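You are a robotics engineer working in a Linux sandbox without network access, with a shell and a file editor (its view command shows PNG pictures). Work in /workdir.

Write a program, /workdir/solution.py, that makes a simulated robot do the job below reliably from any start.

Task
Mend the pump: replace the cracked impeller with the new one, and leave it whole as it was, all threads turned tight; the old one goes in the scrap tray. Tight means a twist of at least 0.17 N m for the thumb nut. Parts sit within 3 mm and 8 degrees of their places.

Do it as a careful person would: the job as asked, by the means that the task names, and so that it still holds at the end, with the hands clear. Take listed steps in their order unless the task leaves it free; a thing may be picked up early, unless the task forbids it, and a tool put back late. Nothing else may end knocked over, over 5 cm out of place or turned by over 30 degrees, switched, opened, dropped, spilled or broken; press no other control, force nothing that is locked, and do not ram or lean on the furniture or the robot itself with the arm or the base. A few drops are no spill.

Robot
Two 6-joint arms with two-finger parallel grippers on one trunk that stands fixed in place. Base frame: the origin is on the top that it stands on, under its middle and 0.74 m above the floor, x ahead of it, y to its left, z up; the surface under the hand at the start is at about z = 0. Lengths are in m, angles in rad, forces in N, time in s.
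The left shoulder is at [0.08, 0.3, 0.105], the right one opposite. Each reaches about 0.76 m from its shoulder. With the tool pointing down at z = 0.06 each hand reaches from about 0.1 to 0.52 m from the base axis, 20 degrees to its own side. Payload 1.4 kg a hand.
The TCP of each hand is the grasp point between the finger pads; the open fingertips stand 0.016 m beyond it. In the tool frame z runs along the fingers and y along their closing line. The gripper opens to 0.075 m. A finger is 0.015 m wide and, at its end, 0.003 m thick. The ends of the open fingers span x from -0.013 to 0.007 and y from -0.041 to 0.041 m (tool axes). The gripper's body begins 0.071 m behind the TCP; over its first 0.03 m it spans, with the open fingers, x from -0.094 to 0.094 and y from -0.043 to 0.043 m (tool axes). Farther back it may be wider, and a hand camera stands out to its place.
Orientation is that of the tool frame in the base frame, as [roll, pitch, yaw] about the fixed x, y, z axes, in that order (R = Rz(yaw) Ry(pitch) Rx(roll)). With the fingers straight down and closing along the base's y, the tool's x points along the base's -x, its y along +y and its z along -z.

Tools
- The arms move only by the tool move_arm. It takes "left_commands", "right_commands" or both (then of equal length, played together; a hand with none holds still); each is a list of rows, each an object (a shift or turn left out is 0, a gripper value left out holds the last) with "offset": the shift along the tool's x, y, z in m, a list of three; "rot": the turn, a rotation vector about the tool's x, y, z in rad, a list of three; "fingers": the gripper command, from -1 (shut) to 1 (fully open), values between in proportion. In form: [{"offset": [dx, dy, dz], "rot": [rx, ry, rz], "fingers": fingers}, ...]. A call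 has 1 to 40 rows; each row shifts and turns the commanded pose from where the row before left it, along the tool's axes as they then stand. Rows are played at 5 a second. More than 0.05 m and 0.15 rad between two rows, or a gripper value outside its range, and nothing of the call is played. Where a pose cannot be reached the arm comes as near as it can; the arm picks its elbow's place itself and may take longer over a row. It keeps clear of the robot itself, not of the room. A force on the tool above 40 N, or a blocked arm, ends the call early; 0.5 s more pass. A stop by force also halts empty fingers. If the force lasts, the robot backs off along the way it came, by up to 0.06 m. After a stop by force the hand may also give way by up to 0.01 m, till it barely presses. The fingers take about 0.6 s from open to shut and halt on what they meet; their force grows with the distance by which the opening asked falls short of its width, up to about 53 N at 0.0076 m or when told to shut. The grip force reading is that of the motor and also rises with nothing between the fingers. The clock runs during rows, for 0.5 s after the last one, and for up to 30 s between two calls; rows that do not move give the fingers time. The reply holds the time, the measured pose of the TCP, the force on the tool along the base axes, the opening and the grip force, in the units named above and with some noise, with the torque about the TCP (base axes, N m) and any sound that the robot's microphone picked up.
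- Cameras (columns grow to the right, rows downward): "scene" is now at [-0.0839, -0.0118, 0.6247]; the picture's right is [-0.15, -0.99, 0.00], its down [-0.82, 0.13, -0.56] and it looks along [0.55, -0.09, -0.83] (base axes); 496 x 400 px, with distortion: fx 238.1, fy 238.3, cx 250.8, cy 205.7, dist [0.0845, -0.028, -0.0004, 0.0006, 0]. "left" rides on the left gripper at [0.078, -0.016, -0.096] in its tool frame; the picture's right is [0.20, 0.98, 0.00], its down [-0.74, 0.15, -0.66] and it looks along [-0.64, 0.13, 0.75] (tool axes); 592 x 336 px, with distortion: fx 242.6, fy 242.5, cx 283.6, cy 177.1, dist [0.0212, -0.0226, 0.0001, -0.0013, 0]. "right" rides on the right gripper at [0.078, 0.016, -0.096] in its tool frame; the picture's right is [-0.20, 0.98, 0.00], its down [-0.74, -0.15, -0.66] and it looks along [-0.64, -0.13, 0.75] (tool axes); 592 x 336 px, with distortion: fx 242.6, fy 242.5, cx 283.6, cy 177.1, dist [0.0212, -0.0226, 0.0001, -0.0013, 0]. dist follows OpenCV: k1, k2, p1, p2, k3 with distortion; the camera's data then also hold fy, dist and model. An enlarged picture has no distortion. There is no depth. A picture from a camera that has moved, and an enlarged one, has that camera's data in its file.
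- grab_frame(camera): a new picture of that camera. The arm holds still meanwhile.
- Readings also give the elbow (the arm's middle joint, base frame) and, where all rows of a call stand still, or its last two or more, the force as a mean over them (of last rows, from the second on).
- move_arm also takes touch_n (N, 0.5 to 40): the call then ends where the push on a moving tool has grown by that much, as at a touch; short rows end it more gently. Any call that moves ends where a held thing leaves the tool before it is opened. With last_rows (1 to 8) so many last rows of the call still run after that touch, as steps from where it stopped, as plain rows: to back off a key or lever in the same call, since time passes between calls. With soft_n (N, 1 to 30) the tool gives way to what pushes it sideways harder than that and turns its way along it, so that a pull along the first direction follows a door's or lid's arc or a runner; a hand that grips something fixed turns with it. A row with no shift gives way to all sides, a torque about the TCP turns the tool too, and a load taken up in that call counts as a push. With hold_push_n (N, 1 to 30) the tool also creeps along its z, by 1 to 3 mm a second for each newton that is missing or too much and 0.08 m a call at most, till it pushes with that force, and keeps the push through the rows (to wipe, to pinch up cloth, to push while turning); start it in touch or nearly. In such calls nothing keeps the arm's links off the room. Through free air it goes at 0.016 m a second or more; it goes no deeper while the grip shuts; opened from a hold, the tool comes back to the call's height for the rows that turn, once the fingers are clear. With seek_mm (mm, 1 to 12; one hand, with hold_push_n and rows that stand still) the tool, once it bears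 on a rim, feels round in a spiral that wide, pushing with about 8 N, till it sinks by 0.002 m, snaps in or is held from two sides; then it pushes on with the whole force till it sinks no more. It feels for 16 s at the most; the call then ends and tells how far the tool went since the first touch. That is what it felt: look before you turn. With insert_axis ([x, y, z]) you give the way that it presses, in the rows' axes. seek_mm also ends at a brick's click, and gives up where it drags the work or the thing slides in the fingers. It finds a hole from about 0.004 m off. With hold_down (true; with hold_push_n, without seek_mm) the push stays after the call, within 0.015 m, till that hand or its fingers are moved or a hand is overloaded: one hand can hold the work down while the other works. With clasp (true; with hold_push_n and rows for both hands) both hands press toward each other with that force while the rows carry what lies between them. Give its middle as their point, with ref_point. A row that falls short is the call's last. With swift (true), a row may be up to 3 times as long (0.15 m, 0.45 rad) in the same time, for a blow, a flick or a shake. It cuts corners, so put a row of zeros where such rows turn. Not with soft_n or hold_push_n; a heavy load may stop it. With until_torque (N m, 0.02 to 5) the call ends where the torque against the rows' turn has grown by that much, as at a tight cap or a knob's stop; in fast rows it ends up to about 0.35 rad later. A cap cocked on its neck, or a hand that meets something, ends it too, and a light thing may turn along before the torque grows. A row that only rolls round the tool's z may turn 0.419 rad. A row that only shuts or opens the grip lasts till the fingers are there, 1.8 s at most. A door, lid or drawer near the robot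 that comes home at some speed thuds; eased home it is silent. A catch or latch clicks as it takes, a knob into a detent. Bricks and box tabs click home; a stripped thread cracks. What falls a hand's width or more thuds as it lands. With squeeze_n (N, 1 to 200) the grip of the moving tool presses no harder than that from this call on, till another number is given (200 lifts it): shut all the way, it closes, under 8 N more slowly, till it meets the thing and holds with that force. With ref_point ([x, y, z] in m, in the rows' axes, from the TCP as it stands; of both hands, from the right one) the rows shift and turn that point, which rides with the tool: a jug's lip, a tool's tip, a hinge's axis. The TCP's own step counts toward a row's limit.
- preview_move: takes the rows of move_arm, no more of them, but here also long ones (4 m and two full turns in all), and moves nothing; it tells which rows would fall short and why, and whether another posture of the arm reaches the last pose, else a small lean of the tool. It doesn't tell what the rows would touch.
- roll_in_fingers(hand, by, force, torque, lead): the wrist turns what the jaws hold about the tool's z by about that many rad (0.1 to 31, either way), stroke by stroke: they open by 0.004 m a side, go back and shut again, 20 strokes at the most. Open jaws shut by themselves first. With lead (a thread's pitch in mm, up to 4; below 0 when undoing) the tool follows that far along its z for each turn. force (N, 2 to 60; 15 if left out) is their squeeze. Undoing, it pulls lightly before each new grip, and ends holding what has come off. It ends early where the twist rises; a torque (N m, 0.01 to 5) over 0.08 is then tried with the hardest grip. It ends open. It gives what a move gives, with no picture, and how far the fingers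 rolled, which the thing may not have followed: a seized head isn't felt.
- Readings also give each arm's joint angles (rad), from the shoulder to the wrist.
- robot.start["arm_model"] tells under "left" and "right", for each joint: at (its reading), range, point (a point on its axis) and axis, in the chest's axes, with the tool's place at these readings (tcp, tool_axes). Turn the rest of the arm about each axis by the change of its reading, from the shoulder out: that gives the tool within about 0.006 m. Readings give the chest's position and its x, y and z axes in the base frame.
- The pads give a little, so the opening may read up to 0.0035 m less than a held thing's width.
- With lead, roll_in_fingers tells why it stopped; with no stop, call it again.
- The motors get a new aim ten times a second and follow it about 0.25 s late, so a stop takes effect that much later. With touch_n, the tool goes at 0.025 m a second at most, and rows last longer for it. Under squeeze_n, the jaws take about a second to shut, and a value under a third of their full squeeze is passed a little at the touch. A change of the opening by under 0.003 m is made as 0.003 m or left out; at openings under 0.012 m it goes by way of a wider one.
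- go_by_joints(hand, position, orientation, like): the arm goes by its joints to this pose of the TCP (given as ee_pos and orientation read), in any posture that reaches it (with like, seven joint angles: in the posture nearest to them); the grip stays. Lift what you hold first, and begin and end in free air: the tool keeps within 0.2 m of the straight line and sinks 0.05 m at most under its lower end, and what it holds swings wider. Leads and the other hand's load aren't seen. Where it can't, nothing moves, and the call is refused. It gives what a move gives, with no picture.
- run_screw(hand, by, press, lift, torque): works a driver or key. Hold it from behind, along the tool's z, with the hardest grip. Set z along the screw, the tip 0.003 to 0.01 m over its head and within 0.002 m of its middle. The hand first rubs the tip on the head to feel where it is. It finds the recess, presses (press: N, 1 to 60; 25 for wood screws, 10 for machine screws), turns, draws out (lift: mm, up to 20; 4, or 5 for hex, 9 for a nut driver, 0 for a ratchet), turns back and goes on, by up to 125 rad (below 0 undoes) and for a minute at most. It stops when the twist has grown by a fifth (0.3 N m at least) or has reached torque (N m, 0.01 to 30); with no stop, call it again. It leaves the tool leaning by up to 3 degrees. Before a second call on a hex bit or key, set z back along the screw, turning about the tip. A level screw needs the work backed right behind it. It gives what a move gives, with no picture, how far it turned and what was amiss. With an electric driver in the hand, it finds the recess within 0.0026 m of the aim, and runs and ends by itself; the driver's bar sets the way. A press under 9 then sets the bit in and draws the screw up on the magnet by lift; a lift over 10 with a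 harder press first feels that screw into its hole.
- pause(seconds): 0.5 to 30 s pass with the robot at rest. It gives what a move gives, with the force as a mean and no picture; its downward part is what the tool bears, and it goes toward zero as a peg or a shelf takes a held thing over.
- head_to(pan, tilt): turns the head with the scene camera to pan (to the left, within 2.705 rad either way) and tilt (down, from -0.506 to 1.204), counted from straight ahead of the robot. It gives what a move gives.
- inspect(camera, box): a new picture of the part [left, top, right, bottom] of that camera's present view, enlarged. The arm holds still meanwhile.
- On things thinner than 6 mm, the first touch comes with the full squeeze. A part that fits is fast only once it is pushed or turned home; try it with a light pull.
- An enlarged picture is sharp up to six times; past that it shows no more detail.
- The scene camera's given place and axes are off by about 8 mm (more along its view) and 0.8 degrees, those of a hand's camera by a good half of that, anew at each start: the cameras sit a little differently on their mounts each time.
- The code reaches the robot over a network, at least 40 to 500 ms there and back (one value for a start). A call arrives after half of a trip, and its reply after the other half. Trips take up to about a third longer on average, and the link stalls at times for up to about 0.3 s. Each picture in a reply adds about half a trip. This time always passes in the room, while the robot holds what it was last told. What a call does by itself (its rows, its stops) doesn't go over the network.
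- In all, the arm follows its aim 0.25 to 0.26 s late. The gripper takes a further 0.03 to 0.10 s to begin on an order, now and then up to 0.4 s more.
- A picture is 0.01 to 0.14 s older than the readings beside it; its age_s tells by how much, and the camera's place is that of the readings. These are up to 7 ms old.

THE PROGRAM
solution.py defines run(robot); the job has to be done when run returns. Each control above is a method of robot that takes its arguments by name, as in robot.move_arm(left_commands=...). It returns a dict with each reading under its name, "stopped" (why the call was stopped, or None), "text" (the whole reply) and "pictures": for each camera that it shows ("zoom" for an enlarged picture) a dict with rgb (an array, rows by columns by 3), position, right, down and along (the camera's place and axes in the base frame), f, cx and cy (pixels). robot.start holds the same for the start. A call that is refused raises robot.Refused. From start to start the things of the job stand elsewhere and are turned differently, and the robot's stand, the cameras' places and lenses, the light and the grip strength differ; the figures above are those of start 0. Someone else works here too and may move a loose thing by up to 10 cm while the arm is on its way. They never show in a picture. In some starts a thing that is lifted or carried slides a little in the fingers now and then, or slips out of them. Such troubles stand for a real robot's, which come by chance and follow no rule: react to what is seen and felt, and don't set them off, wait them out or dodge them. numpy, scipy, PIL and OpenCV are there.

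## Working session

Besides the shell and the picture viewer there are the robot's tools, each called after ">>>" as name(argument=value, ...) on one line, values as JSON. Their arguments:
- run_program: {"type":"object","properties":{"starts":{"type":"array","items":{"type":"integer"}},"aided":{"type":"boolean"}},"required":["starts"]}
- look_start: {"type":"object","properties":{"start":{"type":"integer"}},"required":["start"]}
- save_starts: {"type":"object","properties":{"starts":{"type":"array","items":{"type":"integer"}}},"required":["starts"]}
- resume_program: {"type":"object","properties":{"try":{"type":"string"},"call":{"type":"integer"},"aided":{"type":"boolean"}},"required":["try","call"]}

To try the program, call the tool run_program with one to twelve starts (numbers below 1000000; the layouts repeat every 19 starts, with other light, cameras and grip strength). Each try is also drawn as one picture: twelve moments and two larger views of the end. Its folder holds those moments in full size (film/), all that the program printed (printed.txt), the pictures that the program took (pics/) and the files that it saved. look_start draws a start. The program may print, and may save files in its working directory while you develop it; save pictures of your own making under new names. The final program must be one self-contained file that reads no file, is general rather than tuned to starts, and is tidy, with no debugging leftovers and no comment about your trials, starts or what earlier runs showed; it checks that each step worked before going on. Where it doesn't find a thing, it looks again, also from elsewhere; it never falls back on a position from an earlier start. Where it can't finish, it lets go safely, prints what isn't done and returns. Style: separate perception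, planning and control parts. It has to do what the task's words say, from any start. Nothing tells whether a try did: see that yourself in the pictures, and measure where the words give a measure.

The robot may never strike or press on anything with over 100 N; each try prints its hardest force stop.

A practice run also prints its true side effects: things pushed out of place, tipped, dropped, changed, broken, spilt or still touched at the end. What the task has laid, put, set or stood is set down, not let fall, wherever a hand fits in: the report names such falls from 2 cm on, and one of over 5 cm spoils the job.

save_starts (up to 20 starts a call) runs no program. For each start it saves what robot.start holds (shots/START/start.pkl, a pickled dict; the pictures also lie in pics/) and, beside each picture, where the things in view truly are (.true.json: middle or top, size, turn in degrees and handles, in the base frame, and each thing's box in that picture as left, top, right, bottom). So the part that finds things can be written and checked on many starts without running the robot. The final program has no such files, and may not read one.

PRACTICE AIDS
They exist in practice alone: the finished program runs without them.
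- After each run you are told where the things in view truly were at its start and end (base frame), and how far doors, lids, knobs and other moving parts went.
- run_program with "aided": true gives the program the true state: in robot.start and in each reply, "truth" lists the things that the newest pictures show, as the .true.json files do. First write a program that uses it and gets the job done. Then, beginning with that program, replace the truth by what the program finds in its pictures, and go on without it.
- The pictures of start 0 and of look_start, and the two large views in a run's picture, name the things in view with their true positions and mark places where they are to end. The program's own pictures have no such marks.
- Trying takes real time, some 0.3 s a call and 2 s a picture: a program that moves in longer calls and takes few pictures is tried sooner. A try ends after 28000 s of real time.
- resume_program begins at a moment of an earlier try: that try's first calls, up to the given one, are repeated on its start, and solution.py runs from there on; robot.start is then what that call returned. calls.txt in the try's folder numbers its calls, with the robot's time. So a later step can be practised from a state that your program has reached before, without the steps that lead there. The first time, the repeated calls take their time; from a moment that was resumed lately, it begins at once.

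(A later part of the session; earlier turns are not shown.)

```bash
cd /workdir && cat src/3_planning.py
```

```text
# ======================================================================================
# Planning: kinematics, obstacles, grasps and routes
# ======================================================================================

SHOULDER, WRIST_PITCH = 1, 3
MOST_ROLL = 2.0  # how far the tool may turn either way from pointing away from its arm's foot
ROLLS = np.linspace(-1.9, 1.9, 21)


def leaning(T):
    """Whether a tool pose is meant to lean, rather than to point straight down."""
    return lean(T) < np.pi - 0.15


class Chain:
    """The kinematics of one arm."""

    def __init__(self, model, chest):
        self.joints = [i for i, axis in enumerate(model["axis"]) if np.linalg.norm(axis) > 0.5]
        self.rest, points, axes, limits = (np.array(model[key], float)[self.joints] for key in ("at", "point", "axis", "range"))
        self.points, self.axes = points, unit(axes)
        self.low, self.high = limits.T
        self.tip = pose(model["tcp"], Rotation.from_matrix(np.array(model["tool_axes"]).T).as_matrix())
        self.root = chest

    def corrected(self, shift, offsets):
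        """The same arm with its foot shifted and constant offsets on its joints."""
        chain = copy.copy(self)
        chain.root, chain.rest = shift @ self.root, self.rest - offsets
        return chain

    def carrying(self, grip):
        """The same arm ending in a part that sits at this pose in the tool's frame."""
        chain = copy.copy(self)
        chain.tip = self.tip @ grip
        return chain

    @property
    def foot(self):
        return apply(self.root, self.points[0])

    def pose_and_jacobian(self, q):
        T, axes, points = self.root, [], []
        for axis, point, R in zip(self.axes, self.points, turn(self.axes * (q - self.rest)[:, None])):
            axes.append(T[:3, :3] @ axis)
            points.append(apply(T, point))
            T = T @ pose(point - R @ point, R)
        T = T @ self.tip
        return T, np.r_[np.cross(axes, T[:3, 3] - points).T, np.transpose(axes)]

    def pose(self, q):
        return self.pose_and_jacobian(q)[0]

    def solve(self, goal, seed, margin=0.02):
        """Joint angles for a pose. At a joint's limit the place is kept and the tool leans."""
        weights = np.array([1, 1, 1, 0.02, 0.02, 0.02])
        low, high = self.low + margin, self.high - margin
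        q = np.clip(seed, low, high)
        for _ in range(25):
            T, J = self.pose_and_jacobian(q)
            J, miss, free = J * weights[:, None], gap(T, goal) * weights, np.ones(6)
            for _ in range(2):
                A = J * free
                step = np.linalg.solve(A.T @ A + 1e-7 * np.eye(6), A.T @ miss)
                free = free * ~(((q <= low) & (step < 0)) | ((q >= high) & (step > 0)))
                if free.all():
                    break
            q = np.clip(q + step * min(1, 0.4 / (np.abs(step).max() + 1e-12)), low, high)
            if np.abs(step).max() < 1e-4:
                break
        return q

    def follow(self, poses, seed):
        path = [seed]
        for T in poses:
            path.append(self.solve(T, path[-1]))
        return np.array(path[1:])

    def tool_at(self, position, roll):
        """The tool pointing down at a position, turned by roll from facing away from the foot."""
        return pointing_down(position, heading(position - self.foot) + roll)

    def roll_of(self, T):
        return wrap(tool_yaw(T) - heading(T[:3, 3] - self.foot))

    def upright(self, T):
        return self.tool_at(T[:3, 3], self.roll_of(T))

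    def sweep(self, start, end, pace=0.04, turn_pace=0.35):
        """Tool poses along a straight line, roll and lean changing evenly; the last is the end itself."""
        first, last = (np.r_[T[:3, 3], self.roll_of(T), leaning(T) * gap(np.eye(4), inverse(self.upright(T)) @ T)[3:]]
                       for T in (start, end))
        count = int(np.ceil(max(np.linalg.norm((last - first)[:3]) / pace, np.linalg.norm((last - first)[3:]) / turn_pace, 1e-3)))
        return [self.tool_at(at[:3], at[3]) @ turned(at[4:]) for at in np.linspace(first, last, count + 1)[1:-1]] + [end]


class Block:
    """A box about a pose, its sides rounded out by a radius: a drum where the box has no width."""

    def __init__(self, T, half, radius=0.0):
        self.inward, self.half, self.radius = inverse(T), np.array(half), radius

    @classmethod
    def standing(cls, T, height, half=(0, 0), radius=0.0):
        return cls(T @ pose(height / 2 * UP), (*half, height / 2), radius)

    def distance(self, points):
        beyond = np.abs(apply(self.inward, points)) - self.half
        aside = np.linalg.norm(beyond[..., :2].clip(0), axis=-1) + beyond[..., :2].max(-1).clip(None, 0) - self.radius
        return np.hypot(aside.clip(0), beyond[..., 2].clip(0)) + np.maximum(aside, beyond[..., 2]).clip(None, 0)


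def clearance(points, blocks):
    return min([block.distance(points).min() for block in blocks] + [1.0])


def hand_points(opening):
    """Points over the fingers, the gripper's body and its camera, in the tool's frame."""
    points = []
    for z in np.linspace(0.016, -0.068, 8):
        depth = 0.016 - z
        thickness = 0.0024 + 0.18 * depth + 0.2 * max(depth - 0.028, 0)
        across = np.linspace(0.007, -0.0064 - 0.684 * depth, 3)
        points += [(x, side * (opening / 2 + y), z) for x in across for side in (1, -1) for y in (0, thickness)]
    points += itertools.product(np.linspace(-0.094, 0.105, 11), np.linspace(-0.043, 0.043, 5), (-0.071, -0.11))
    points += itertools.product((-0.094, 0.0), (-0.05, 0.05), (-0.15, -0.2))
    return np.array(points)


def lean_needed(chain, T):
    """How far the tool must depart from a pose to get there, in rad; a missed place counts heavily."""
    miss = gap(chain.pose(chain.solve(T, ready_angles(chain, T), margin=0.04)), T)
    return np.linalg.norm(miss[3:]) + 50 * np.linalg.norm(miss[:3])


def ready_angles(chain, T):
    """A seed for solving: the arm's starting posture, swung and rolled toward a pose."""
    q = (chain.low + chain.high) / 2
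    q[1:5] = 0.44, 1.3, 1.4, 1.565
    q[0] = heading(T[:3, 3] - chain.foot) * np.sign(chain.axes[0, 2])
    q[5] = chain.roll_of(T) * np.sign(chain.axes[5, 2])
    return q


def grasp_cost(chain, T, rise, points, blocks):
    """How bad it is to work at a tool pose and draw back from it: out of reach, or close to things."""
    room = min(clearance(apply(backed(T, length), points), blocks) for length in (0, rise))
    unreached = lean_needed(chain, T) + 0.3 * lean_needed(chain, backed(T, rise))
    cramped = 200 * max(0.02 - room, 0) ** 2 / 0.02 + 1000 * max(0.004 - room, 0)
    return 100 * unreached + cramped + 10 * (abs(chain.roll_of(T)) > MOST_ROLL + 0.01)


def best_pose(chain, choices, rise, points, blocks, extra=lambda T: 0.0):
    """The best among some tool poses, and its cost."""
    costs = [grasp_cost(chain, T, rise, points, blocks) + extra(T) + 0.05 * abs(chain.roll_of(T)) for T in choices]
    return choices[np.argmin(costs)], min(costs)


def best_grasp(chain, position, rise, points, blocks):
    """The best tool pose pointing down at a position, and its cost."""
    return best_pose(chain, [chain.tool_at(position, roll) for roll in ROLLS], rise, points, blocks)


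def grasps(chain, part):
    """Tool poses that have the fingers on both sides of a part's waist, however it lies."""
    waist, length = apply(part.pose, part.waist * UP), part.hold_at - part.waist
    yaws = heading(waist - chain.foot) + ROLLS
    if tipped(part.pose):
        yaws, length = np.r_[yaws, heading(part.pose[:3, 2]) + np.array([0, np.pi])], 0.0105
    return [backed(pointing_down(waist, yaw) @ turned([0, angle, 0]), length) for yaw in yaws for angle in part.leans]


def awkwardness(T, part, blocks):
    """The cost of a grasp that leans, has to lean to stand the part up, is crosswise or cannot see the part."""
    axis, eye = part.pose[:3, 2] @ T[:3, :3], apply(backed(T, 0.02), (0.078, 0, -0.096))
    hidden = clearance(np.linspace(eye, apply(part.pose, part.waist * UP), 30)[:-3], blocks) < 0.005
    angles = np.pi - lean(T), np.pi - lean(inverse(T) @ part.pose)
    return 1.5 * np.square(angles).sum() + tipped(part.pose) * 6 * (abs(axis[1]) > 0.1) + 2 * hidden


def righting(grip):
    """The lean of the tool that brings a part with this grip upright, or as near to it as may be."""
    return turned(unit(np.cross(UP, grip[:3, 2])) * min(np.pi - lean(grip), MOST_LEAN))


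def stroke_range(chain, position, rise, points, blocks):
    """The widest span of roll to turn through at a position; at its ends the tool can rise upright."""
    rolls = np.linspace(-MOST_ROLL, MOST_ROLL, 29)
    poses = [chain.tool_at(position, roll) for roll in rolls]
    passable = [lean_needed(chain, T) < 0.13 and clearance(apply(T, points), blocks) > 0.008 for T in poses]
    spans = [[rolls[k] for k in span if lean_needed(chain, raised(poses[k], rise)) < 0.02]
             for good, span in itertools.groupby(range(len(rolls)), passable.__getitem__) if good]
    return max([(span[0], span[-1]) for span in spans if span] + [(0, 0)], key=lambda ends: ends[1] - ends[0])


def route(chain, q, goal, points, blocks, margin=0.014):
    """Legs of tool poses that rise, cross over the blocks as low as is safe, and come down on the goal."""
    start = chain.pose(q)
    lowest = max(start[2, 3], goal[2, 3])
    best = None
    for height, bow in itertools.product(lowest + np.arange(0, 0.16, 0.008), (0, 0.05, 0.1)):
        first, last = (chain.tool_at(np.r_[T[:2, 3], height], chain.roll_of(T)) for T in (start, goal))
        middle = (first[:3, 3] + last[:3, 3]) / 2 - (bow, 0, 0)
        middle = chain.tool_at(middle, (chain.roll_of(first) + chain.roll_of(last)) / 2)
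        corners = [first, middle, last] if bow else [first, last]
        fine = [T for A, B in zip(corners, corners[1:]) for T in chain.sweep(A, B, 0.01, 0.12)]
        room = clearance(np.array([apply(T, points) for T in [first] + fine]), blocks)
        merit = min(room, margin) - 0.02 * bow - 0.03 * (height - lowest)
        if best is None or merit > best[0]:
            best = merit, corners
        if room >= margin and not bow:
            break
    corners = [T for T in best[1] if all(leaning(end) or np.linalg.norm(gap(T, end)[:3]) > 0.003 for end in (start, goal))]
    corners = [start] + corners + [goal]
    return [chain.sweep(A, B, 0.03, 0.3) for A, B in zip(corners, corners[1:])]
```

```bash
cd /workdir && cat src/4_control.py
```

```text
# ======================================================================================
# Control: one soft arm with its gripper and camera
# ======================================================================================

STIFFNESS = np.array([80, 80, 80, 10, 10, 10.0])                   # N m per rad of lag
STICKING = np.array([0.008, 0.016, 0.013, 0.009, 0.010, 0.011])    # lag at which a joint breaks loose
SLIDING = np.array([0.005, 0.010, 0.007, 0.005, 0.007, 0.007])     # lag while it slides
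SCATTER = np.array([0.003, 0.0035, 0.004, 0.0035, 0.0025, 0.003])  # how far a small step strays
JOINT_SETS = [np.array(chosen) for chosen in itertools.product((False, True), repeat=6) if any(chosen)]
WIDEST = 0.075


class Arm:
    """Commands are kept as joint angles, so the lag behind them tells the load on each joint."""

    def __init__(self, robot, side):
        start = robot.start
        self.robot, self.side = robot, side
        self.motors = Chain(start["arm_model"][side], pose(start["chest position"], np.transpose(start["chest axes"])))
        self.chain = self.motors
        self.errors = np.zeros(9)
        self.doubt = np.diag(np.square([0.02] * 3 + [0.04] * 3 + [0.015, 0.015, 0.02]))
        self.read(start)
        self.home, self.command, self.sent, self.holds = self.pose, None, None, None
        self.lens = View(start["pictures"][side])
        self.mount = inverse(self.pose) @ self.lens.pose

    @property
    def pose(self):
        return self.chain.pose(self.q)

    def read(self, reply):
        def reading(name):
            return reply[f"{self.side}_{name}"]
        T = pose(reading("ee_pos"), Rotation.from_euler("xyz", reading("orientation")).as_matrix())
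        self.q = self.motors.solve(T, np.array(reading("joint angles"))[self.motors.joints], margin=-0.1)
        self.opening, self.twist = reading("opening"), reading("wrist_torque")[2]

    def resync(self):
        """Makes the command known by sending the arm to where it stands."""
        q = np.clip(self.q, self.motors.low + 0.005, self.motors.high - 0.005)
        T = self.motors.pose(q)
        try:
            self.read(self.robot.go_by_joints(hand=self.side, position=T[:3, 3].tolist(),
                                              orientation=Rotation.from_matrix(T[:3, :3]).as_euler("xyz").tolist()))
        except self.robot.Refused:
            pass
        self.command = self.sent = q

    def play(self, steps, rest=1, **options):
        """Plays joint commands and, given as plain numbers, openings of the fingers."""
        if self.command is None:
            self.resync()
        rows, swift = [], False
        sag = self.straining(self.chain, self.holds.weight if self.holds else 0)
        for step in steps:
            if np.isscalar(step):
                rows.append({"fingers": float(np.clip(2 * step / WIDEST - 1, -1, 1))})
                continue
            self.command, step = step, np.clip(step + sag, self.motors.low + 0.004, self.motors.high - 0.004)
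            size = gap(self.motors.pose(self.sent), self.motors.pose(step))
            pieces = int(max(np.linalg.norm(size[:3]) / 0.12, np.linalg.norm(size[3:]) / 0.44)) + 1
            swift |= np.linalg.norm(size[:3]) > 0.048 or np.linalg.norm(size[3:]) > 0.145
            for q in np.linspace(self.sent, step, pieces + 1)[1:]:
                move = inverse(self.motors.pose(self.sent)) @ self.motors.pose(q)
                rows.append({"offset": move[:3, 3].tolist(), "rot": Rotation.from_matrix(move[:3, :3]).as_rotvec().tolist()})
                self.sent = q
        rows += [{} for _ in range(rest)]
        stopped = None
        while rows and not stopped:
            reply = self.robot.move_arm(**{f"{self.side}_commands": rows[:40]}, swift=bool(swift), **options)
            self.read(reply)
            rows, stopped = rows[40:], reply["stopped"]
        if stopped:
            self.resync()
        if self.holds and self.opening < self.holds.least_width:
            part, self.holds = self.holds, None
            part.pose = levelled(self.pose @ part.grip)
            raise Lost(part, self, "slipped out of the fingers")
        return not stopped

    def led(self, path, start=None):
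        """Commands that run ahead of a joint path by as much as friction makes the joints trail."""
        way, commands = np.zeros(6), []
        for before, q in zip([self.q if start is None else start, *path], path):
            way = np.clip(way + (q - before) / 0.004, -1, 1)
            commands.append(q + way * SLIDING)
        return commands

    def straining(self, chain, force=0.0, twist=0.0):
        """The lag at which the joints exert an upward force and a twist about the vertical."""
        return chain.pose_and_jacobian(self.q)[1].T @ (0, 0, force, 0, 0, twist) / STIFFNESS

    def glide(self, *legs, opening=None):
        """Moves through legs of tool poses, with a short halt at each corner."""
        poses = [T for leg in legs for T in leg + leg[-1:]]
        return self.play([opening] * (opening is not None) + self.led(self.chain.follow(poses, self.q)), rest=0)

    def move(self, goal, pace=0.008, opening=None):
        return self.glide(self.chain.sweep(self.pose, goal, pace, 0.2), opening=opening)

    def settle(self, chain, goal, tolerance, tries=10):
        """Nudges as few joints as it takes until the chain's end is within tolerance of the goal."""
        for attempt in range(tries + 1):
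            T, J = chain.pose_and_jacobian(self.q)
            miss, J = gap(T, goal) / tolerance, J / np.array(tolerance)[:, None]
            if max(np.hypot(*miss[:2]), *np.abs(miss[2:])) < 1:
                return True
            if attempt == tries:
                return False
            options = []
            for chosen in JOINT_SETS:
                step = np.zeros(6)
                step[chosen] = np.linalg.lstsq(J[:, chosen], miss, rcond=None)[0]
                options.append((np.square(miss - J @ step).sum() + 0.6 * np.square(J * SCATTER * chosen).sum(), step))
            step = min(options, key=lambda option: option[0])[1]
            kick = np.sign(step) * np.maximum(np.abs(step) + SLIDING, 1.1 * STICKING)
            self.play([self.q + kick, self.q + step + np.sign(step) * SLIDING])

    def dip(self, chain, depth, force):
        """Lowers the chain's end by the shoulder alone, so that no other joint strays, and leans on it."""
        lever = chain.pose_and_jacobian(self.q)[1][2, SHOULDER]
        shoulder = np.eye(6)[SHOULDER]
        angle = -depth / lever - np.sign(lever) * SLIDING[SHOULDER] - force * lever / STIFFNESS[SHOULDER]
        self.play([self.q + shoulder * angle * share for share in np.linspace(0, 1, 6)])

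    def slide(self, chain, goal, most_force, step=0.004):
        """Pushes or pulls the chain's end straight to the goal, harder while it is held back."""
        way, force = np.sign(goal[2, 3] - chain.pose(self.q)[2, 3]), 0.0
        for _ in range(40):
            left = way * (goal[2, 3] - chain.pose(self.q)[2, 3])
            if left < 0.001 or force > most_force:
                break
            aim = chain.solve(raised(goal, -way * max(left - step, 0)), self.q)
            command = self.led([aim])[0] + self.straining(chain, way * force)
            self.play(list(np.linspace(self.command, command, 3)[1:]))
            gain = left - way * (goal[2, 3] - chain.pose(self.q)[2, 3])
            force = max(force + (3 if gain < 0.3 * min(step, left) else -1.5 if gain > 1.2 * step else 0), 0)
        self.relax()
        return left < 0.001

    def seek(self, force):
        """Feels round in a small spiral until the held part sinks in."""
        self.play([], rest=5, hold_push_n=force, seek_mm=4)
        self.resync()

    def relax(self):
        self.play([self.q], rest=0)

    def shut(self, squeeze):
        self.play([self.q, 0.0], rest=0, squeeze_n=squeeze)

    def let_go(self, opening):
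        self.holds = None
        self.play([self.q, opening], rest=0)

    # ---- the hand's camera

    def picture(self, points):
        """A picture from the hand, enlarged on the given points."""
        self.lens.pose = self.pose @ self.mount
        view = View(self.robot.inspect(camera=self.side, box=frame_around(self.lens, points))["pictures"]["zoom"])
        view.pose = self.lens.pose
        return view

    def look(self, points):
        """Such a picture with the fingers left out."""
        return self.picture(points).covering([apply(self.pose, corners) for corners in finger_solids(self.opening)])

    def past_load(self, view):
        return view.covering(self.holds.solids(self.pose @ self.holds.grip), 0.002) if self.holds else view

    def find_camera(self):
        """Finds where the camera truly sits on the hand, from the outline of the open fingers."""
        view = self.picture(apply(self.pose, list(itertools.product((-0.03, 0.02), (-0.058, 0.058), (-0.01, 0.02)))))
        shape = finger_shape(self.opening, self.mount[:3, 3])
        fit = locate(view, shape, self.pose, span=0.012, depth=0.016, spread=(0.01,) * 3 + (0.007,) * 3)
        if fit.support > 0.5:
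            self.mount = inverse(fit.pose) @ view.pose
        return fit.support > 0.5

    def uncertainty(self, T, sloppiness):
        """The covariance, in its own frame, of a fixed thing's pose as the hand sees it."""
        tool, J = self.chain.pose_and_jacobian(self.q)
        J = np.r_[J[:3] + np.cross(J[3:].T, T[:3, 3] - tool[:3, 3]).T, J[3:]]
        J = np.r_[T[:3, :3].T @ J[:3], T[:3, :3].T @ J[3:]]
        return sloppiness ** 2 * (J @ J.T + np.diag(np.square([0.05] * 3 + [0.3] * 3)))

    def correct(self, true_pose):
        """Learns the joints' offsets and the foot's place from a sighting of the tool's true pose."""
        def foot_shift():
            return placed(*self.errors[6:8], 0, self.errors[8])
        T, J = self.motors.corrected(foot_shift(), self.errors[:6]).pose_and_jacobian(self.q)
        H = np.c_[J, np.eye(6)[:, :2], np.r_[np.cross(UP, T[:3, 3]), UP]]
        noise = 0.005 ** 2 * J @ J.T + np.diag(np.square([0.0005] * 3 + [0.005] * 3))
        self.doubt[:6, :6] += 0.002 ** 2 * np.eye(6)
        gain = self.doubt @ H.T @ np.linalg.inv(H @ self.doubt @ H.T + noise)
        self.errors = self.errors + gain @ gap(T, true_pose)
        self.doubt = self.doubt - gain @ H @ self.doubt
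        offsets = self.motors.corrected(foot_shift(), 0).solve(true_pose, self.q + self.errors[:6], margin=-0.5) - self.q
        self.chain = self.motors.corrected(foot_shift(), offsets)


class Head:
    """The scene camera."""

    def __init__(self, robot):
        self.robot, self.mount = robot, np.eye(4)
        self.lens = View(robot.start["pictures"]["scene"])

    def look(self, points):
        """A picture from the head, enlarged on the given points."""
        aimed = copy.copy(self.lens)
        aimed.pose = aimed.pose @ self.mount
        view = View(self.robot.inspect(camera="scene", box=frame_around(aimed, points))["pictures"]["zoom"])
        view.pose = view.pose @ self.mount
        return view

    def glances(self):
        """Whole pictures: first as the head stands, then turned to other parts of the table."""
        for aim in (None, (0.0, 1.0), (0.6, 1.0), (-0.6, 1.0), (0.0, 0.8)):
            if aim:
                self.robot.head_to(pan=aim[0], tilt=aim[1])
            self.lens = View(self.robot.grab_frame(camera="scene")["pictures"]["scene"])
            yield copy.copy(self.lens)

    def level(self, T):
        """Calibrates the camera on a thing seen at pose T that stands on the table; gives its pose after that."""
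        camera = self.lens.pose @ self.mount
        tilt = levelled(T)[:3, :3] @ T[:3, :3].T
        fix = pose(camera[:3, 3] - tilt @ camera[:3, 3], tilt)
        fix = pose(-camera[:3, 2] * (fix @ T)[2, 3] / camera[2, 2]) @ fix
        self.mount = inverse(self.lens.pose) @ fix @ camera
        return fix @ T


def frame_around(view, points):
    """The box of a camera's picture that holds the points."""
    pixels = view.project(points).reshape(-1, 2)
    low = np.clip(pixels.min(0), 0, view.size - 30)
    high = np.clip(pixels.max(0), low + 30, view.size)
    return [int(value) for value in (*low, *high)]
```

```bash
cd /workdir && sed -n 1,390p src/5_job.py
```

```text
# ======================================================================================
# The bench: what is where, and how to find out
# ======================================================================================

class Bench:
    """The pump's pose defines the frame in which the arms, once calibrated on it, and all things stand."""

    def __init__(self, robot):
        self.head, self.arms = Head(robot), [Arm(robot, side) for side in ("left", "right")]
        self.nuts = [Nut(f"thumb nut {k + 1}", stud) for k, stud in enumerate(STUDS)]
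        self.cover, self.tray = Cover("cover"), Tray("scrap tray")
        self.old, self.new = Impeller("cracked impeller"), NewImpeller("new impeller", fitted=False)
        self.parts = self.nuts + [self.cover, self.old, self.new]
        self.pump = self.leaflet = None

    def other(self, arm):
        return self.arms[arm is self.arms[0]]

    def in_pump(self, part, z):
        """A part's pose on its axis in the pump, turned as it was built in."""
        return self.pump @ placed(*part.axis[:2], z, VANE_ANGLE * isinstance(part, Impeller))

    def standing(self):
        """The parts whose places are known and which are not in a hand."""
        return [part for part in self.parts if part.pose is not None and all(arm.holds is not part for arm in self.arms)]

    def pump_shape(self, leave_out=None):
        """The pump as it stands now; a part that is being worked on only hides what is behind it."""
        closed = self.cover.fitted or self.cover.pose is None or leave_out is self.cover
        shape = board_shape() if closed else board_shape() + flange_shape()
        for nut in self.nuts:
            if not nut.fitted and nut is not leave_out:
                shape += stud_shape(COVER_TOP if closed else FLANGE).mapped(shift=nut.axis)
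        for part in self.parts:
            if part.fitted:
                seated = part.seated.mapped(shift=part.axis + (part.seat if part.pose is None else part.pose[2, 3]) * UP)
                if part is leave_out or isinstance(part, Impeller):
                    seated = Shape(posts=seated.posts)
                shape += seated.loosened() if part is self.cover else seated
        return shape

    def blocks(self, arm, leave_out=(), pump=True):
        """What an arm has to keep clear of while the other one is at home."""
        found = [Block(self.leaflet @ turned([0, LEAFLET_LEAN, 0]) @ pose((0.05, 0, 0.15)), (0.05, 0.21, 0.15)),
                 Block(backed(self.other(arm).home, 0.13), (0.1, 0.055, 0.15)), Block.standing(np.eye(4), 1.0, radius=0.05)]
        found += [Block.standing(placed(*each.chain.foot[:2]), 0.15, radius=0.07) for each in self.arms]
        if self.tray.pose is not None and self.tray not in leave_out:
            found.append(Block.standing(self.tray.pose, TRAY_TOP, TRAY_HALF))
        if pump:
            found += [Block.standing(self.pump, BOARD_TOP + 0.002, BOARD_HALF), Block.standing(self.pump, 0.062, (0.014, 0.087)),
                      Block.standing(self.pump, 0.06, radius=0.04), Block.standing(raised(self.pump, 0.058), 0.018, radius=0.05)]
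            found += [Block.standing(self.pump @ pose(stud), STUD_TIP, radius=0.005) for stud in STUDS]
        for part in self.standing():
            if part not in leave_out and (pump or not part.fitted):
                found += [Block.standing(part.pose, top, radius=radius) for radius, _, top in part.tiers]
        return found

    def ground(self, spots):
        """Points of the table, lifted onto the tray's floor, the pump's board or the pump where they lie under these."""
        local = apply(inverse(self.pump), spots)[..., :2]
        heights = BOARD_TOP * np.all(np.abs(local) < BOARD_HALF, axis=-1)
        heights[np.linalg.norm(local, axis=-1) < 0.05] = COVER_TOP if self.cover.fitted else FLANGE
        if self.tray.pose is not None:
            heights[self.tray.contains(spots)] = TRAY_FLOOR
        return spots + heights[..., None] * UP

    def past_others(self, view, thing, T):
        """The view with all left out that is in front of a thing at pose T."""
        solids = [apply(self.pump, solid) for solid in pump_solids()]
        solids += [solid for part in self.standing() if part is not thing for solid in part.solids(part.pose)]
        middle = apply(T, thing.height / 2 * UP)
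        return view.covering([solid for solid in solids if solid[:, 2].min() > middle[2] or solid[:, 2].max() > middle[2]
                              and apart(view.pose, pose(solid.mean(0))) < apart(view.pose, pose(middle))])

    def old_in_tray(self):
        return self.tray.contains(ring(0.02, 0, 8) + self.old.pose[:3, 3]).all() and self.old.pose[2, 3] < TRAY_FLOOR + 0.008

    # ---- looking from the head

    def find_pump(self):
        """Finds the leaflet, whose drawings would mislead, and then the pump; levels the head's camera on it."""
        stray = (0.03, 0.03, 0.015, 0.014, 0.014)
        for view in self.head.glances():
            guess, = sweep_grid(view, leaflet_shape(), grid(TABLE, 0.012), np.radians(np.arange(-60, 61, 4)), 1)
            leaflet = locate(view, leaflet_shape(), guess, 0.015, spread=(0.02, 0.02, 0.008, 0.014, 0.014, 0.1)).pose
            for guess in blobs(view.covering([apply(leaflet, LEAFLET)]), YELLOW, grid(TABLE, 0.00625), COVER_TOP, 3):
                zoom = self.head.look(apply(guess, drum(0.12, 0, 0.06)))
                cover = locate(zoom, cover_shape(), raised(guess, FLANGE), 0.04, 0.01, spread=stray + (1e-3,))
                fit = locate(zoom, self.pump_shape(), raised(cover.pose, -FLANGE), 0.003, yaws=np.radians(np.arange(0, 360, 5)), spread=stray + (30,))
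                if fit.support > 0.4:
                    self.pump = self.head.level(fit.pose)
                    view.pose = view.pose @ self.head.mount
                    self.leaflet = locate(view, leaflet_shape(), placed(*leaflet[:2, 3], 0, heading(leaflet[:3, 0])), 0.03,
                                          spread=(0.03, 0.03, 0.002, 0.004, 0.004, 0.1)).pose
                    return
        raise Trouble("the pump cannot be found")

    # ---- looking from either camera

    def spot(self, camera, thing, area):
        """Looks for a thing in an area, past all that is known to be something else; tells whether it is found."""
        afar = camera is self.head
        known = [apply(self.leaflet, LEAFLET)] + [apply(self.pump, drum(0.05, SEAT, FLANGE))] * afar
        for part in self.standing():
            if part is not thing:
                known += [solid for solid in part.solids(part.pose) if np.ptp(solid[:, 2]) > 0.0045 or afar]

        def look(points):
            view = camera.look(points).covering(known)
            return view if afar else camera.past_load(view)
        ground = np.array if thing is self.tray else self.ground
        spread = (0.03, 0.0005, 0.004) if afar else (0.03, 0.01, 0.06)
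        for guess in thing.candidates(look(grid(area, 0.02)), area, ground):
            view = self.past_others(look(thing.bounds(guess, 0.035)), thing, guess)
            fits = [thing.measure(view, guess @ stance, 0.02, spread, any_turn=True) for stance in thing.stances]
            fit = max(fits, key=lambda fit: fit.support * (fit.count > 30))
            sunk = fit.pose[2, 3] < ground(fit.pose[None, :3, 3] * (1, 1, 0))[0, 2] - 0.004
            if fit.support > thing.convincing and fit.count > 30 and not sunk:
                thing.pose = fit.pose
                return True
        return False

    # ---- looking from a hand

    def sight_pump(self, arm, leave_out=None, span=0.006):
        """Calibrates an arm on the pump where it stands; gives the picture with its camera put right."""
        strays = [solid for part in self.standing() if not part.fitted and part is not leave_out for solid in part.solids(part.pose)]
        for span in (span, 0.02, 0.04):
            rings = [ring(0.061 + span, 0.06), ring(0.046 + span, 0.1)] + [ring(0.1, BOARD_TOP)] * (self.cover in (arm.holds, leave_out))
            view = arm.look(apply(self.pump, np.vstack(rings)))
            fit = locate(arm.past_load(view).covering(strays), self.pump_shape(leave_out), self.pump, span,
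                         0.6 * span * (span > 0.01), spread=arm.uncertainty(self.pump, span))
            if fit.support > 0.45 and fit.count > (40 if span > 0.01 else 15):
                arm.correct(self.pump @ inverse(fit.pose) @ arm.pose)
                view.pose = arm.pose @ arm.mount
                return view
        raise Trouble("the pump was not recognised from the hand")

    def gauge(self, arm, part, span=0.004):
        """Measures how high a part stands on its axis in the pump; tells whether it is on that axis."""
        guess = pose(self.in_pump(part, part.pose[2, 3])[:3, 3], levelled(part.pose)[:3, :3])
        fit = locate(self.sight_pump(arm, part), part.seated, guess, span,
                     spread=(0.0003, 0.0003, 1.5 * span, 0.005, 0.005, 0.1 if isinstance(part, Impeller) else 1e-3))
        convincing = fit.support > (0.35 if isinstance(part, Nut) else 0.65)
        if not convincing or apart(fit.pose, guess) > 0.003 or fit.pose[2, 3] < part.seat - 0.003:
            return False
        part.pose = pose(self.in_pump(part, fit.pose[2, 3])[:3, 3], levelled(fit.pose)[:3, :3])
        return True

    def regard(self, arm, thing, span, any_turn=False):
        """Measures a standing thing from close by; tells whether it is, or is hidden, about where it was."""
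        view = self.past_others(arm.past_load(arm.look(thing.bounds(thing.pose, span + 0.008))), thing, thing.pose)
        if shown_at(view, thing.bounds(thing.pose))[1].mean() < 0.3:
            return True
        fit = thing.measure(view, thing.pose, span, (0.02, 0.003, 0.01), any_turn)
        if fit.support > 0.45:
            thing.pose = fit.pose
        return fit.support > 0.45

    def regard_grip(self, arm, view=None):
        """Measures how the held part sits in the fingers."""
        part = arm.holds
        guess = arm.pose @ part.grip
        squash = (part.grip[1, :3], min((arm.opening + 0.0011) / part.width, 1)) if part.soft else None
        view = view or arm.look(part.bounds(guess, 0.015))
        for span, tilt in ((0.003, 0.03), (0.012, 0.15)):
            fit = part.measure(view, guess, span, (span, span, tilt), squash=squash)
            if fit.support > 0.55:
                part.grip = inverse(arm.pose) @ fit.pose
                return

    def sight_load(self, arm):
        """Measures the held part against the pump; where it hides the pump, the last calibration stands."""
        view = None
        with contextlib.suppress(Trouble):
            view = self.sight_pump(arm)
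        self.regard_grip(arm, view)


# ======================================================================================
# Handling: moving about, searching, picking, placing and mating
# ======================================================================================

VIEWING_HEIGHT = 0.14


def around(spot, reach=0.14):
    return spot[:2] - reach, spot[:2] + reach


class Handling(Bench):
    def __init__(self, robot):
        super().__init__(robot)
        self.sighted, self.away = [], []

    # ---- moving about

    def load_points(self, arm):
        points = hand_points(arm.opening)
        return np.vstack([points, arm.holds.bounds(arm.holds.grip)]) if arm.holds else points

    def travel(self, arm, goal, opening=None, leave_out=()):
        """Takes an arm to a tool pose over everything in between; the other arm makes way first."""
        self.go_home(self.other(arm))
        self.away = [arm]
        points = self.load_points(arm) if opening is None else np.vstack([hand_points(arm.opening), hand_points(opening)])
        arm.resync()
        if not arm.glide(*route(arm.chain, arm.q, goal, points, self.blocks(arm, leave_out)), opening=opening):
            raise Trouble(f"the {arm.side} arm is blocked")

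    def go_home(self, arm):
        if arm in self.away:
            self.travel(arm, arm.home)
            self.away = []

    def clear_hands(self):
        for arm in self.arms:
            self.go_home(arm)

    def reach_cost(self, arm, position):
        return best_grasp(arm.chain, position, 0.01, hand_points(0.04), self.blocks(arm, pump=False)[:1])[1]

    def arm_for(self, *positions):
        return min(self.arms, key=lambda arm: sum(self.reach_cost(arm, position) + np.linalg.norm(position - arm.chain.foot)
                                                  for position in positions))

    def meet_pump(self, arm):
        """An arm's first look at the pump, from a safe distance."""
        if arm in self.sighted:
            return
        if not arm.find_camera():
            raise Trouble(f"the fingers were not recognised in the {arm.side} camera")
        centre = self.pump[:3, 3]
        spot = centre + 0.04 * unit((arm.chain.foot - centre) * (1, 1, 0)) + 0.145 * UP
        self.travel(arm, best_grasp(arm.chain, spot, 0, hand_points(WIDEST), self.blocks(arm))[0])
        self.sight_pump(arm, span=0.035)
        self.sight_pump(arm)
        self.sighted.append(arm)

    # ---- searching

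    def hand_views(self, near):
        """Choices of tool poses for each further look, with the spot looked at: round the pump's foot and over the table."""
        centre, yaws = self.pump[:3, 3], np.arange(12) * np.pi / 6
        places = sorted(grid(((0.17, -0.3), (0.45, 0.31)), 0.12).reshape(-1, 3), key=lambda place: np.linalg.norm(place - near))
        table = [([pointing_down(place + VIEWING_HEIGHT * UP, yaw) for yaw in yaws], place) for place in places[:9]]
        pump = [([pointing_down(centre + VIEWING_HEIGHT * UP, yaw) @ pose((0.05, 0, 0))], centre) for yaw in yaws[::2]]
        return table[:2] + pump + table[2:]

    def lookouts(self, near, arm):
        """Brings the cameras to one view after another; yields each with the area it shows."""
        if arm:
            yield arm, around(near, 0.2)
        self.clear_hands()
        yield self.head, around(near) if arm else TABLE
        views = self.hand_views(near)
        for choices, place in views:
            plans = {arm: best_pose(arm.chain, choices, 0, self.load_points(arm), self.blocks(arm)) for arm in self.arms}
            arm = min(plans, key=lambda arm: plans[arm][1] + (arm not in self.away))
            if plans[arm][1] < 20:
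                self.meet_pump(arm)
                self.travel(arm, plans[arm][0])
                yield arm, around(place)
        self.clear_hands()
        for _ in self.head.glances():
            for _, place in views[::4]:
                yield self.head, around(place)

    def on_its_axis(self, arm, part):
        """Looks whether a lost part sits on its axis in the pump, as when it has fallen back."""
        last, part.pose, part.fitted = levelled(part.pose), None, False
        above = self.in_pump(part, VIEWING_HEIGHT)[:3, 3]
        self.travel(arm, best_grasp(arm.chain, above, 0, hand_points(WIDEST), self.blocks(arm))[0], WIDEST)
        part.pose = pose(self.in_pump(part, (part.seat + part.entry) / 2)[:3, 3], last[:3, :3])
        with contextlib.suppress(Trouble):
            if self.gauge(arm, part, 0.014):
                part.fitted = part.pose[2, 3] < part.entry - part.bite
                return True
        return False

    def search(self, thing, arm=None):
        """Finds a thing whose place is not known; arm is the one that has just missed it."""
        last = self.pump if thing.pose is None else thing.pose
        if isinstance(thing, Part) and arm and self.on_its_axis(arm, thing):
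            return
        thing.pose = None
        if not any(self.spot(camera, thing, area) for camera, area in self.lookouts(last[:3, 3], arm)):
            raise Trouble(f"the {thing.name} cannot be found")
        if thing.marks:
            thing.pose = thing.pose @ placed(0, 0, 0, thing.period * round(gap(thing.pose, last)[5] / thing.period))

    # ---- picking and placing

    def close_on(self, arm, part, squeeze=None):
        """Shuts the fingers on a part; tells whether they met it."""
        arm.shut(squeeze or part.squeeze)
        if not part.least_width < arm.opening < part.width + 0.003:
            return False
        if part.period is None and (not tipped(part.pose) or abs(part.pose[:3, 2] @ arm.pose[:3, 1]) > 0.25):
            part.pose = placed(*apply(part.pose, part.waist * UP) - part.waist * UP, tool_yaw(arm.pose))
        arm.holds, part.grip = part, inverse(arm.pose) @ part.pose
        part.grip[1, 3] = 0
        return True

    def grip(self, arm, part, goal, opening, squeeze=None):
        """Lowers the open fingers round a part that stands under them and shuts them; else backs off."""
        above = backed(goal, part.headroom + 0.004)
        if np.linalg.norm(gap(arm.pose, above)[:3]) > 0.004:
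            arm.move(above, opening=opening)
        arm.settle(arm.chain, above, (0.0018, 0.0018, 0.005, 0.02, 0.02, 0.05), tries=4)
        arm.move(goal, 0.006)
        arm.settle(arm.chain, goal, (0.0025, 0.0025, 0.002, 0.02, 0.02, 0.05), tries=3)
        if abs(arm.pose[2, 3] - goal[2, 3]) < 0.004 and self.close_on(arm, part, squeeze):
            return True
        self.release(arm, part, opening)
        return False

    def release(self, arm, part, opening=None):
        """Opens the fingers round a part and rises from it."""
        arm.let_go(opening or part.open_width)
        arm.move(raised(arm.chain.upright(arm.pose), part.headroom + 0.012), 0.012)

    def take_from_pump(self, arm, part, roll, opening, squeeze=None):
        """Grips a part that sits in the pump."""
        self.meet_pump(arm)
        goal = arm.chain.tool_at(part.grasp_point(), roll)
        self.travel(arm, raised(goal, part.headroom + 0.01), opening)
        for _ in range(3):
            self.sight_pump(arm)
            if self.grip(arm, part, goal, opening, squeeze):
                return
        raise Lost(part, arm, "could not be gripped")

    def plan_grasp(self, arm, part, extra=lambda T: 0.0):
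        """The best tool pose for gripping a loose part, and its cost; extra is a further cost of each pose."""
        blocks = self.blocks(arm, [part])
        return best_pose(arm.chain, grasps(arm.chain, part), 0.04, hand_points(part.open_width), blocks,
                         lambda T: extra(T) + awkwardness(T, part, blocks))

    def pick_up(self, arm, part, extra=lambda T: 0.0):
        """Grips a loose part and lifts it a little."""
        self.meet_pump(arm)
        for _ in range(3):
            for length, span in ((0.04, 0.02), (part.headroom + 0.008, 0.005)):
                goal, cost = self.plan_grasp(arm, part, extra)
                if cost - extra(goal) > 45:
                    raise Trouble(f"the {part.name} lies where it cannot be gripped")
                self.travel(arm, backed(goal, length), part.open_width, [part] * (span < 0.01))
                if not self.regard(arm, part, span, any_turn=span > 0.01):
                    raise Lost(part, arm, "is no longer where it stood")
            goal = min(grasps(arm.chain, part), key=lambda T: np.linalg.norm(gap(T, goal)))
            if self.grip(arm, part, goal, part.open_width):
                arm.move(backed(arm.pose, 0.015))
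                return
        raise Trouble(f"the {part.name} could not be picked up")

    def fetch(self, arm, part, extra=lambda T: 0.0):
        """Picks a part up with the tool pointing straight down."""
        self.put_aside(arm, part)
        self.pick_up(arm, part, lambda T: extra(T) + 100 * leaning(T))

    def resting_place(self, part, arms):
        """A free place on the table, near the pump and in easy reach of these arms."""
        spots = grid(((0.15, -0.33), (0.45, 0.34)), 0.015).reshape(-1, 3)
        blocks = self.blocks(arms[0], [part])
        room = np.min([block.distance(spots + 0.002 * UP) for block in blocks], axis=0) - part.radius
        offset = spots - self.pump[:3, 3]
        costs = np.linalg.norm(offset, axis=1) + 0.3 * offset[:, 0].clip(0) + 2 * (0.045 - room).clip(0) + 20 * (0.02 - room).clip(0)
        for arm in arms:
            reach = np.linalg.norm((spots - arm.chain.foot)[:, :2], axis=1)
            costs += 3 * (0.2 - reach).clip(0) + 3 * (reach - 0.38).clip(0)

        def full_cost(k):
            return costs[k] + 0.05 * sum(best_grasp(arm.chain, spots[k] + part.hold_at * UP, 0.04, hand_points(part.open_width),
                                                    self.blocks(arm, [part]))[1] for arm in arms)
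        return spots[min(np.argsort(costs)[:12], key=full_cost)]

    def carry_over(self, arm, spot, height, leave_out=()):
        """Brings the held part to a height above a spot; gives the pose in which it would rest there."""
        part = arm.holds
        choices = [arm.chain.tool_at(spot + part.hold_at * UP, roll) @ righting(part.grip) for roll in ROLLS]
        tool, _ = best_pose(arm.chain, choices, 0.04, hand_points(part.open_width), self.blocks(arm, leave_out))
        goal = pose(spot, (tool @ part.grip)[:3, :3])
        goal = raised(goal, spot[2] - part.bounds(goal)[:, 2].min())
        self.travel(arm, raised(goal, height) @ inverse(part.grip), leave_out=leave_out)
        return goal

    def set_down(self, arm, spot, leave_out=()):
```

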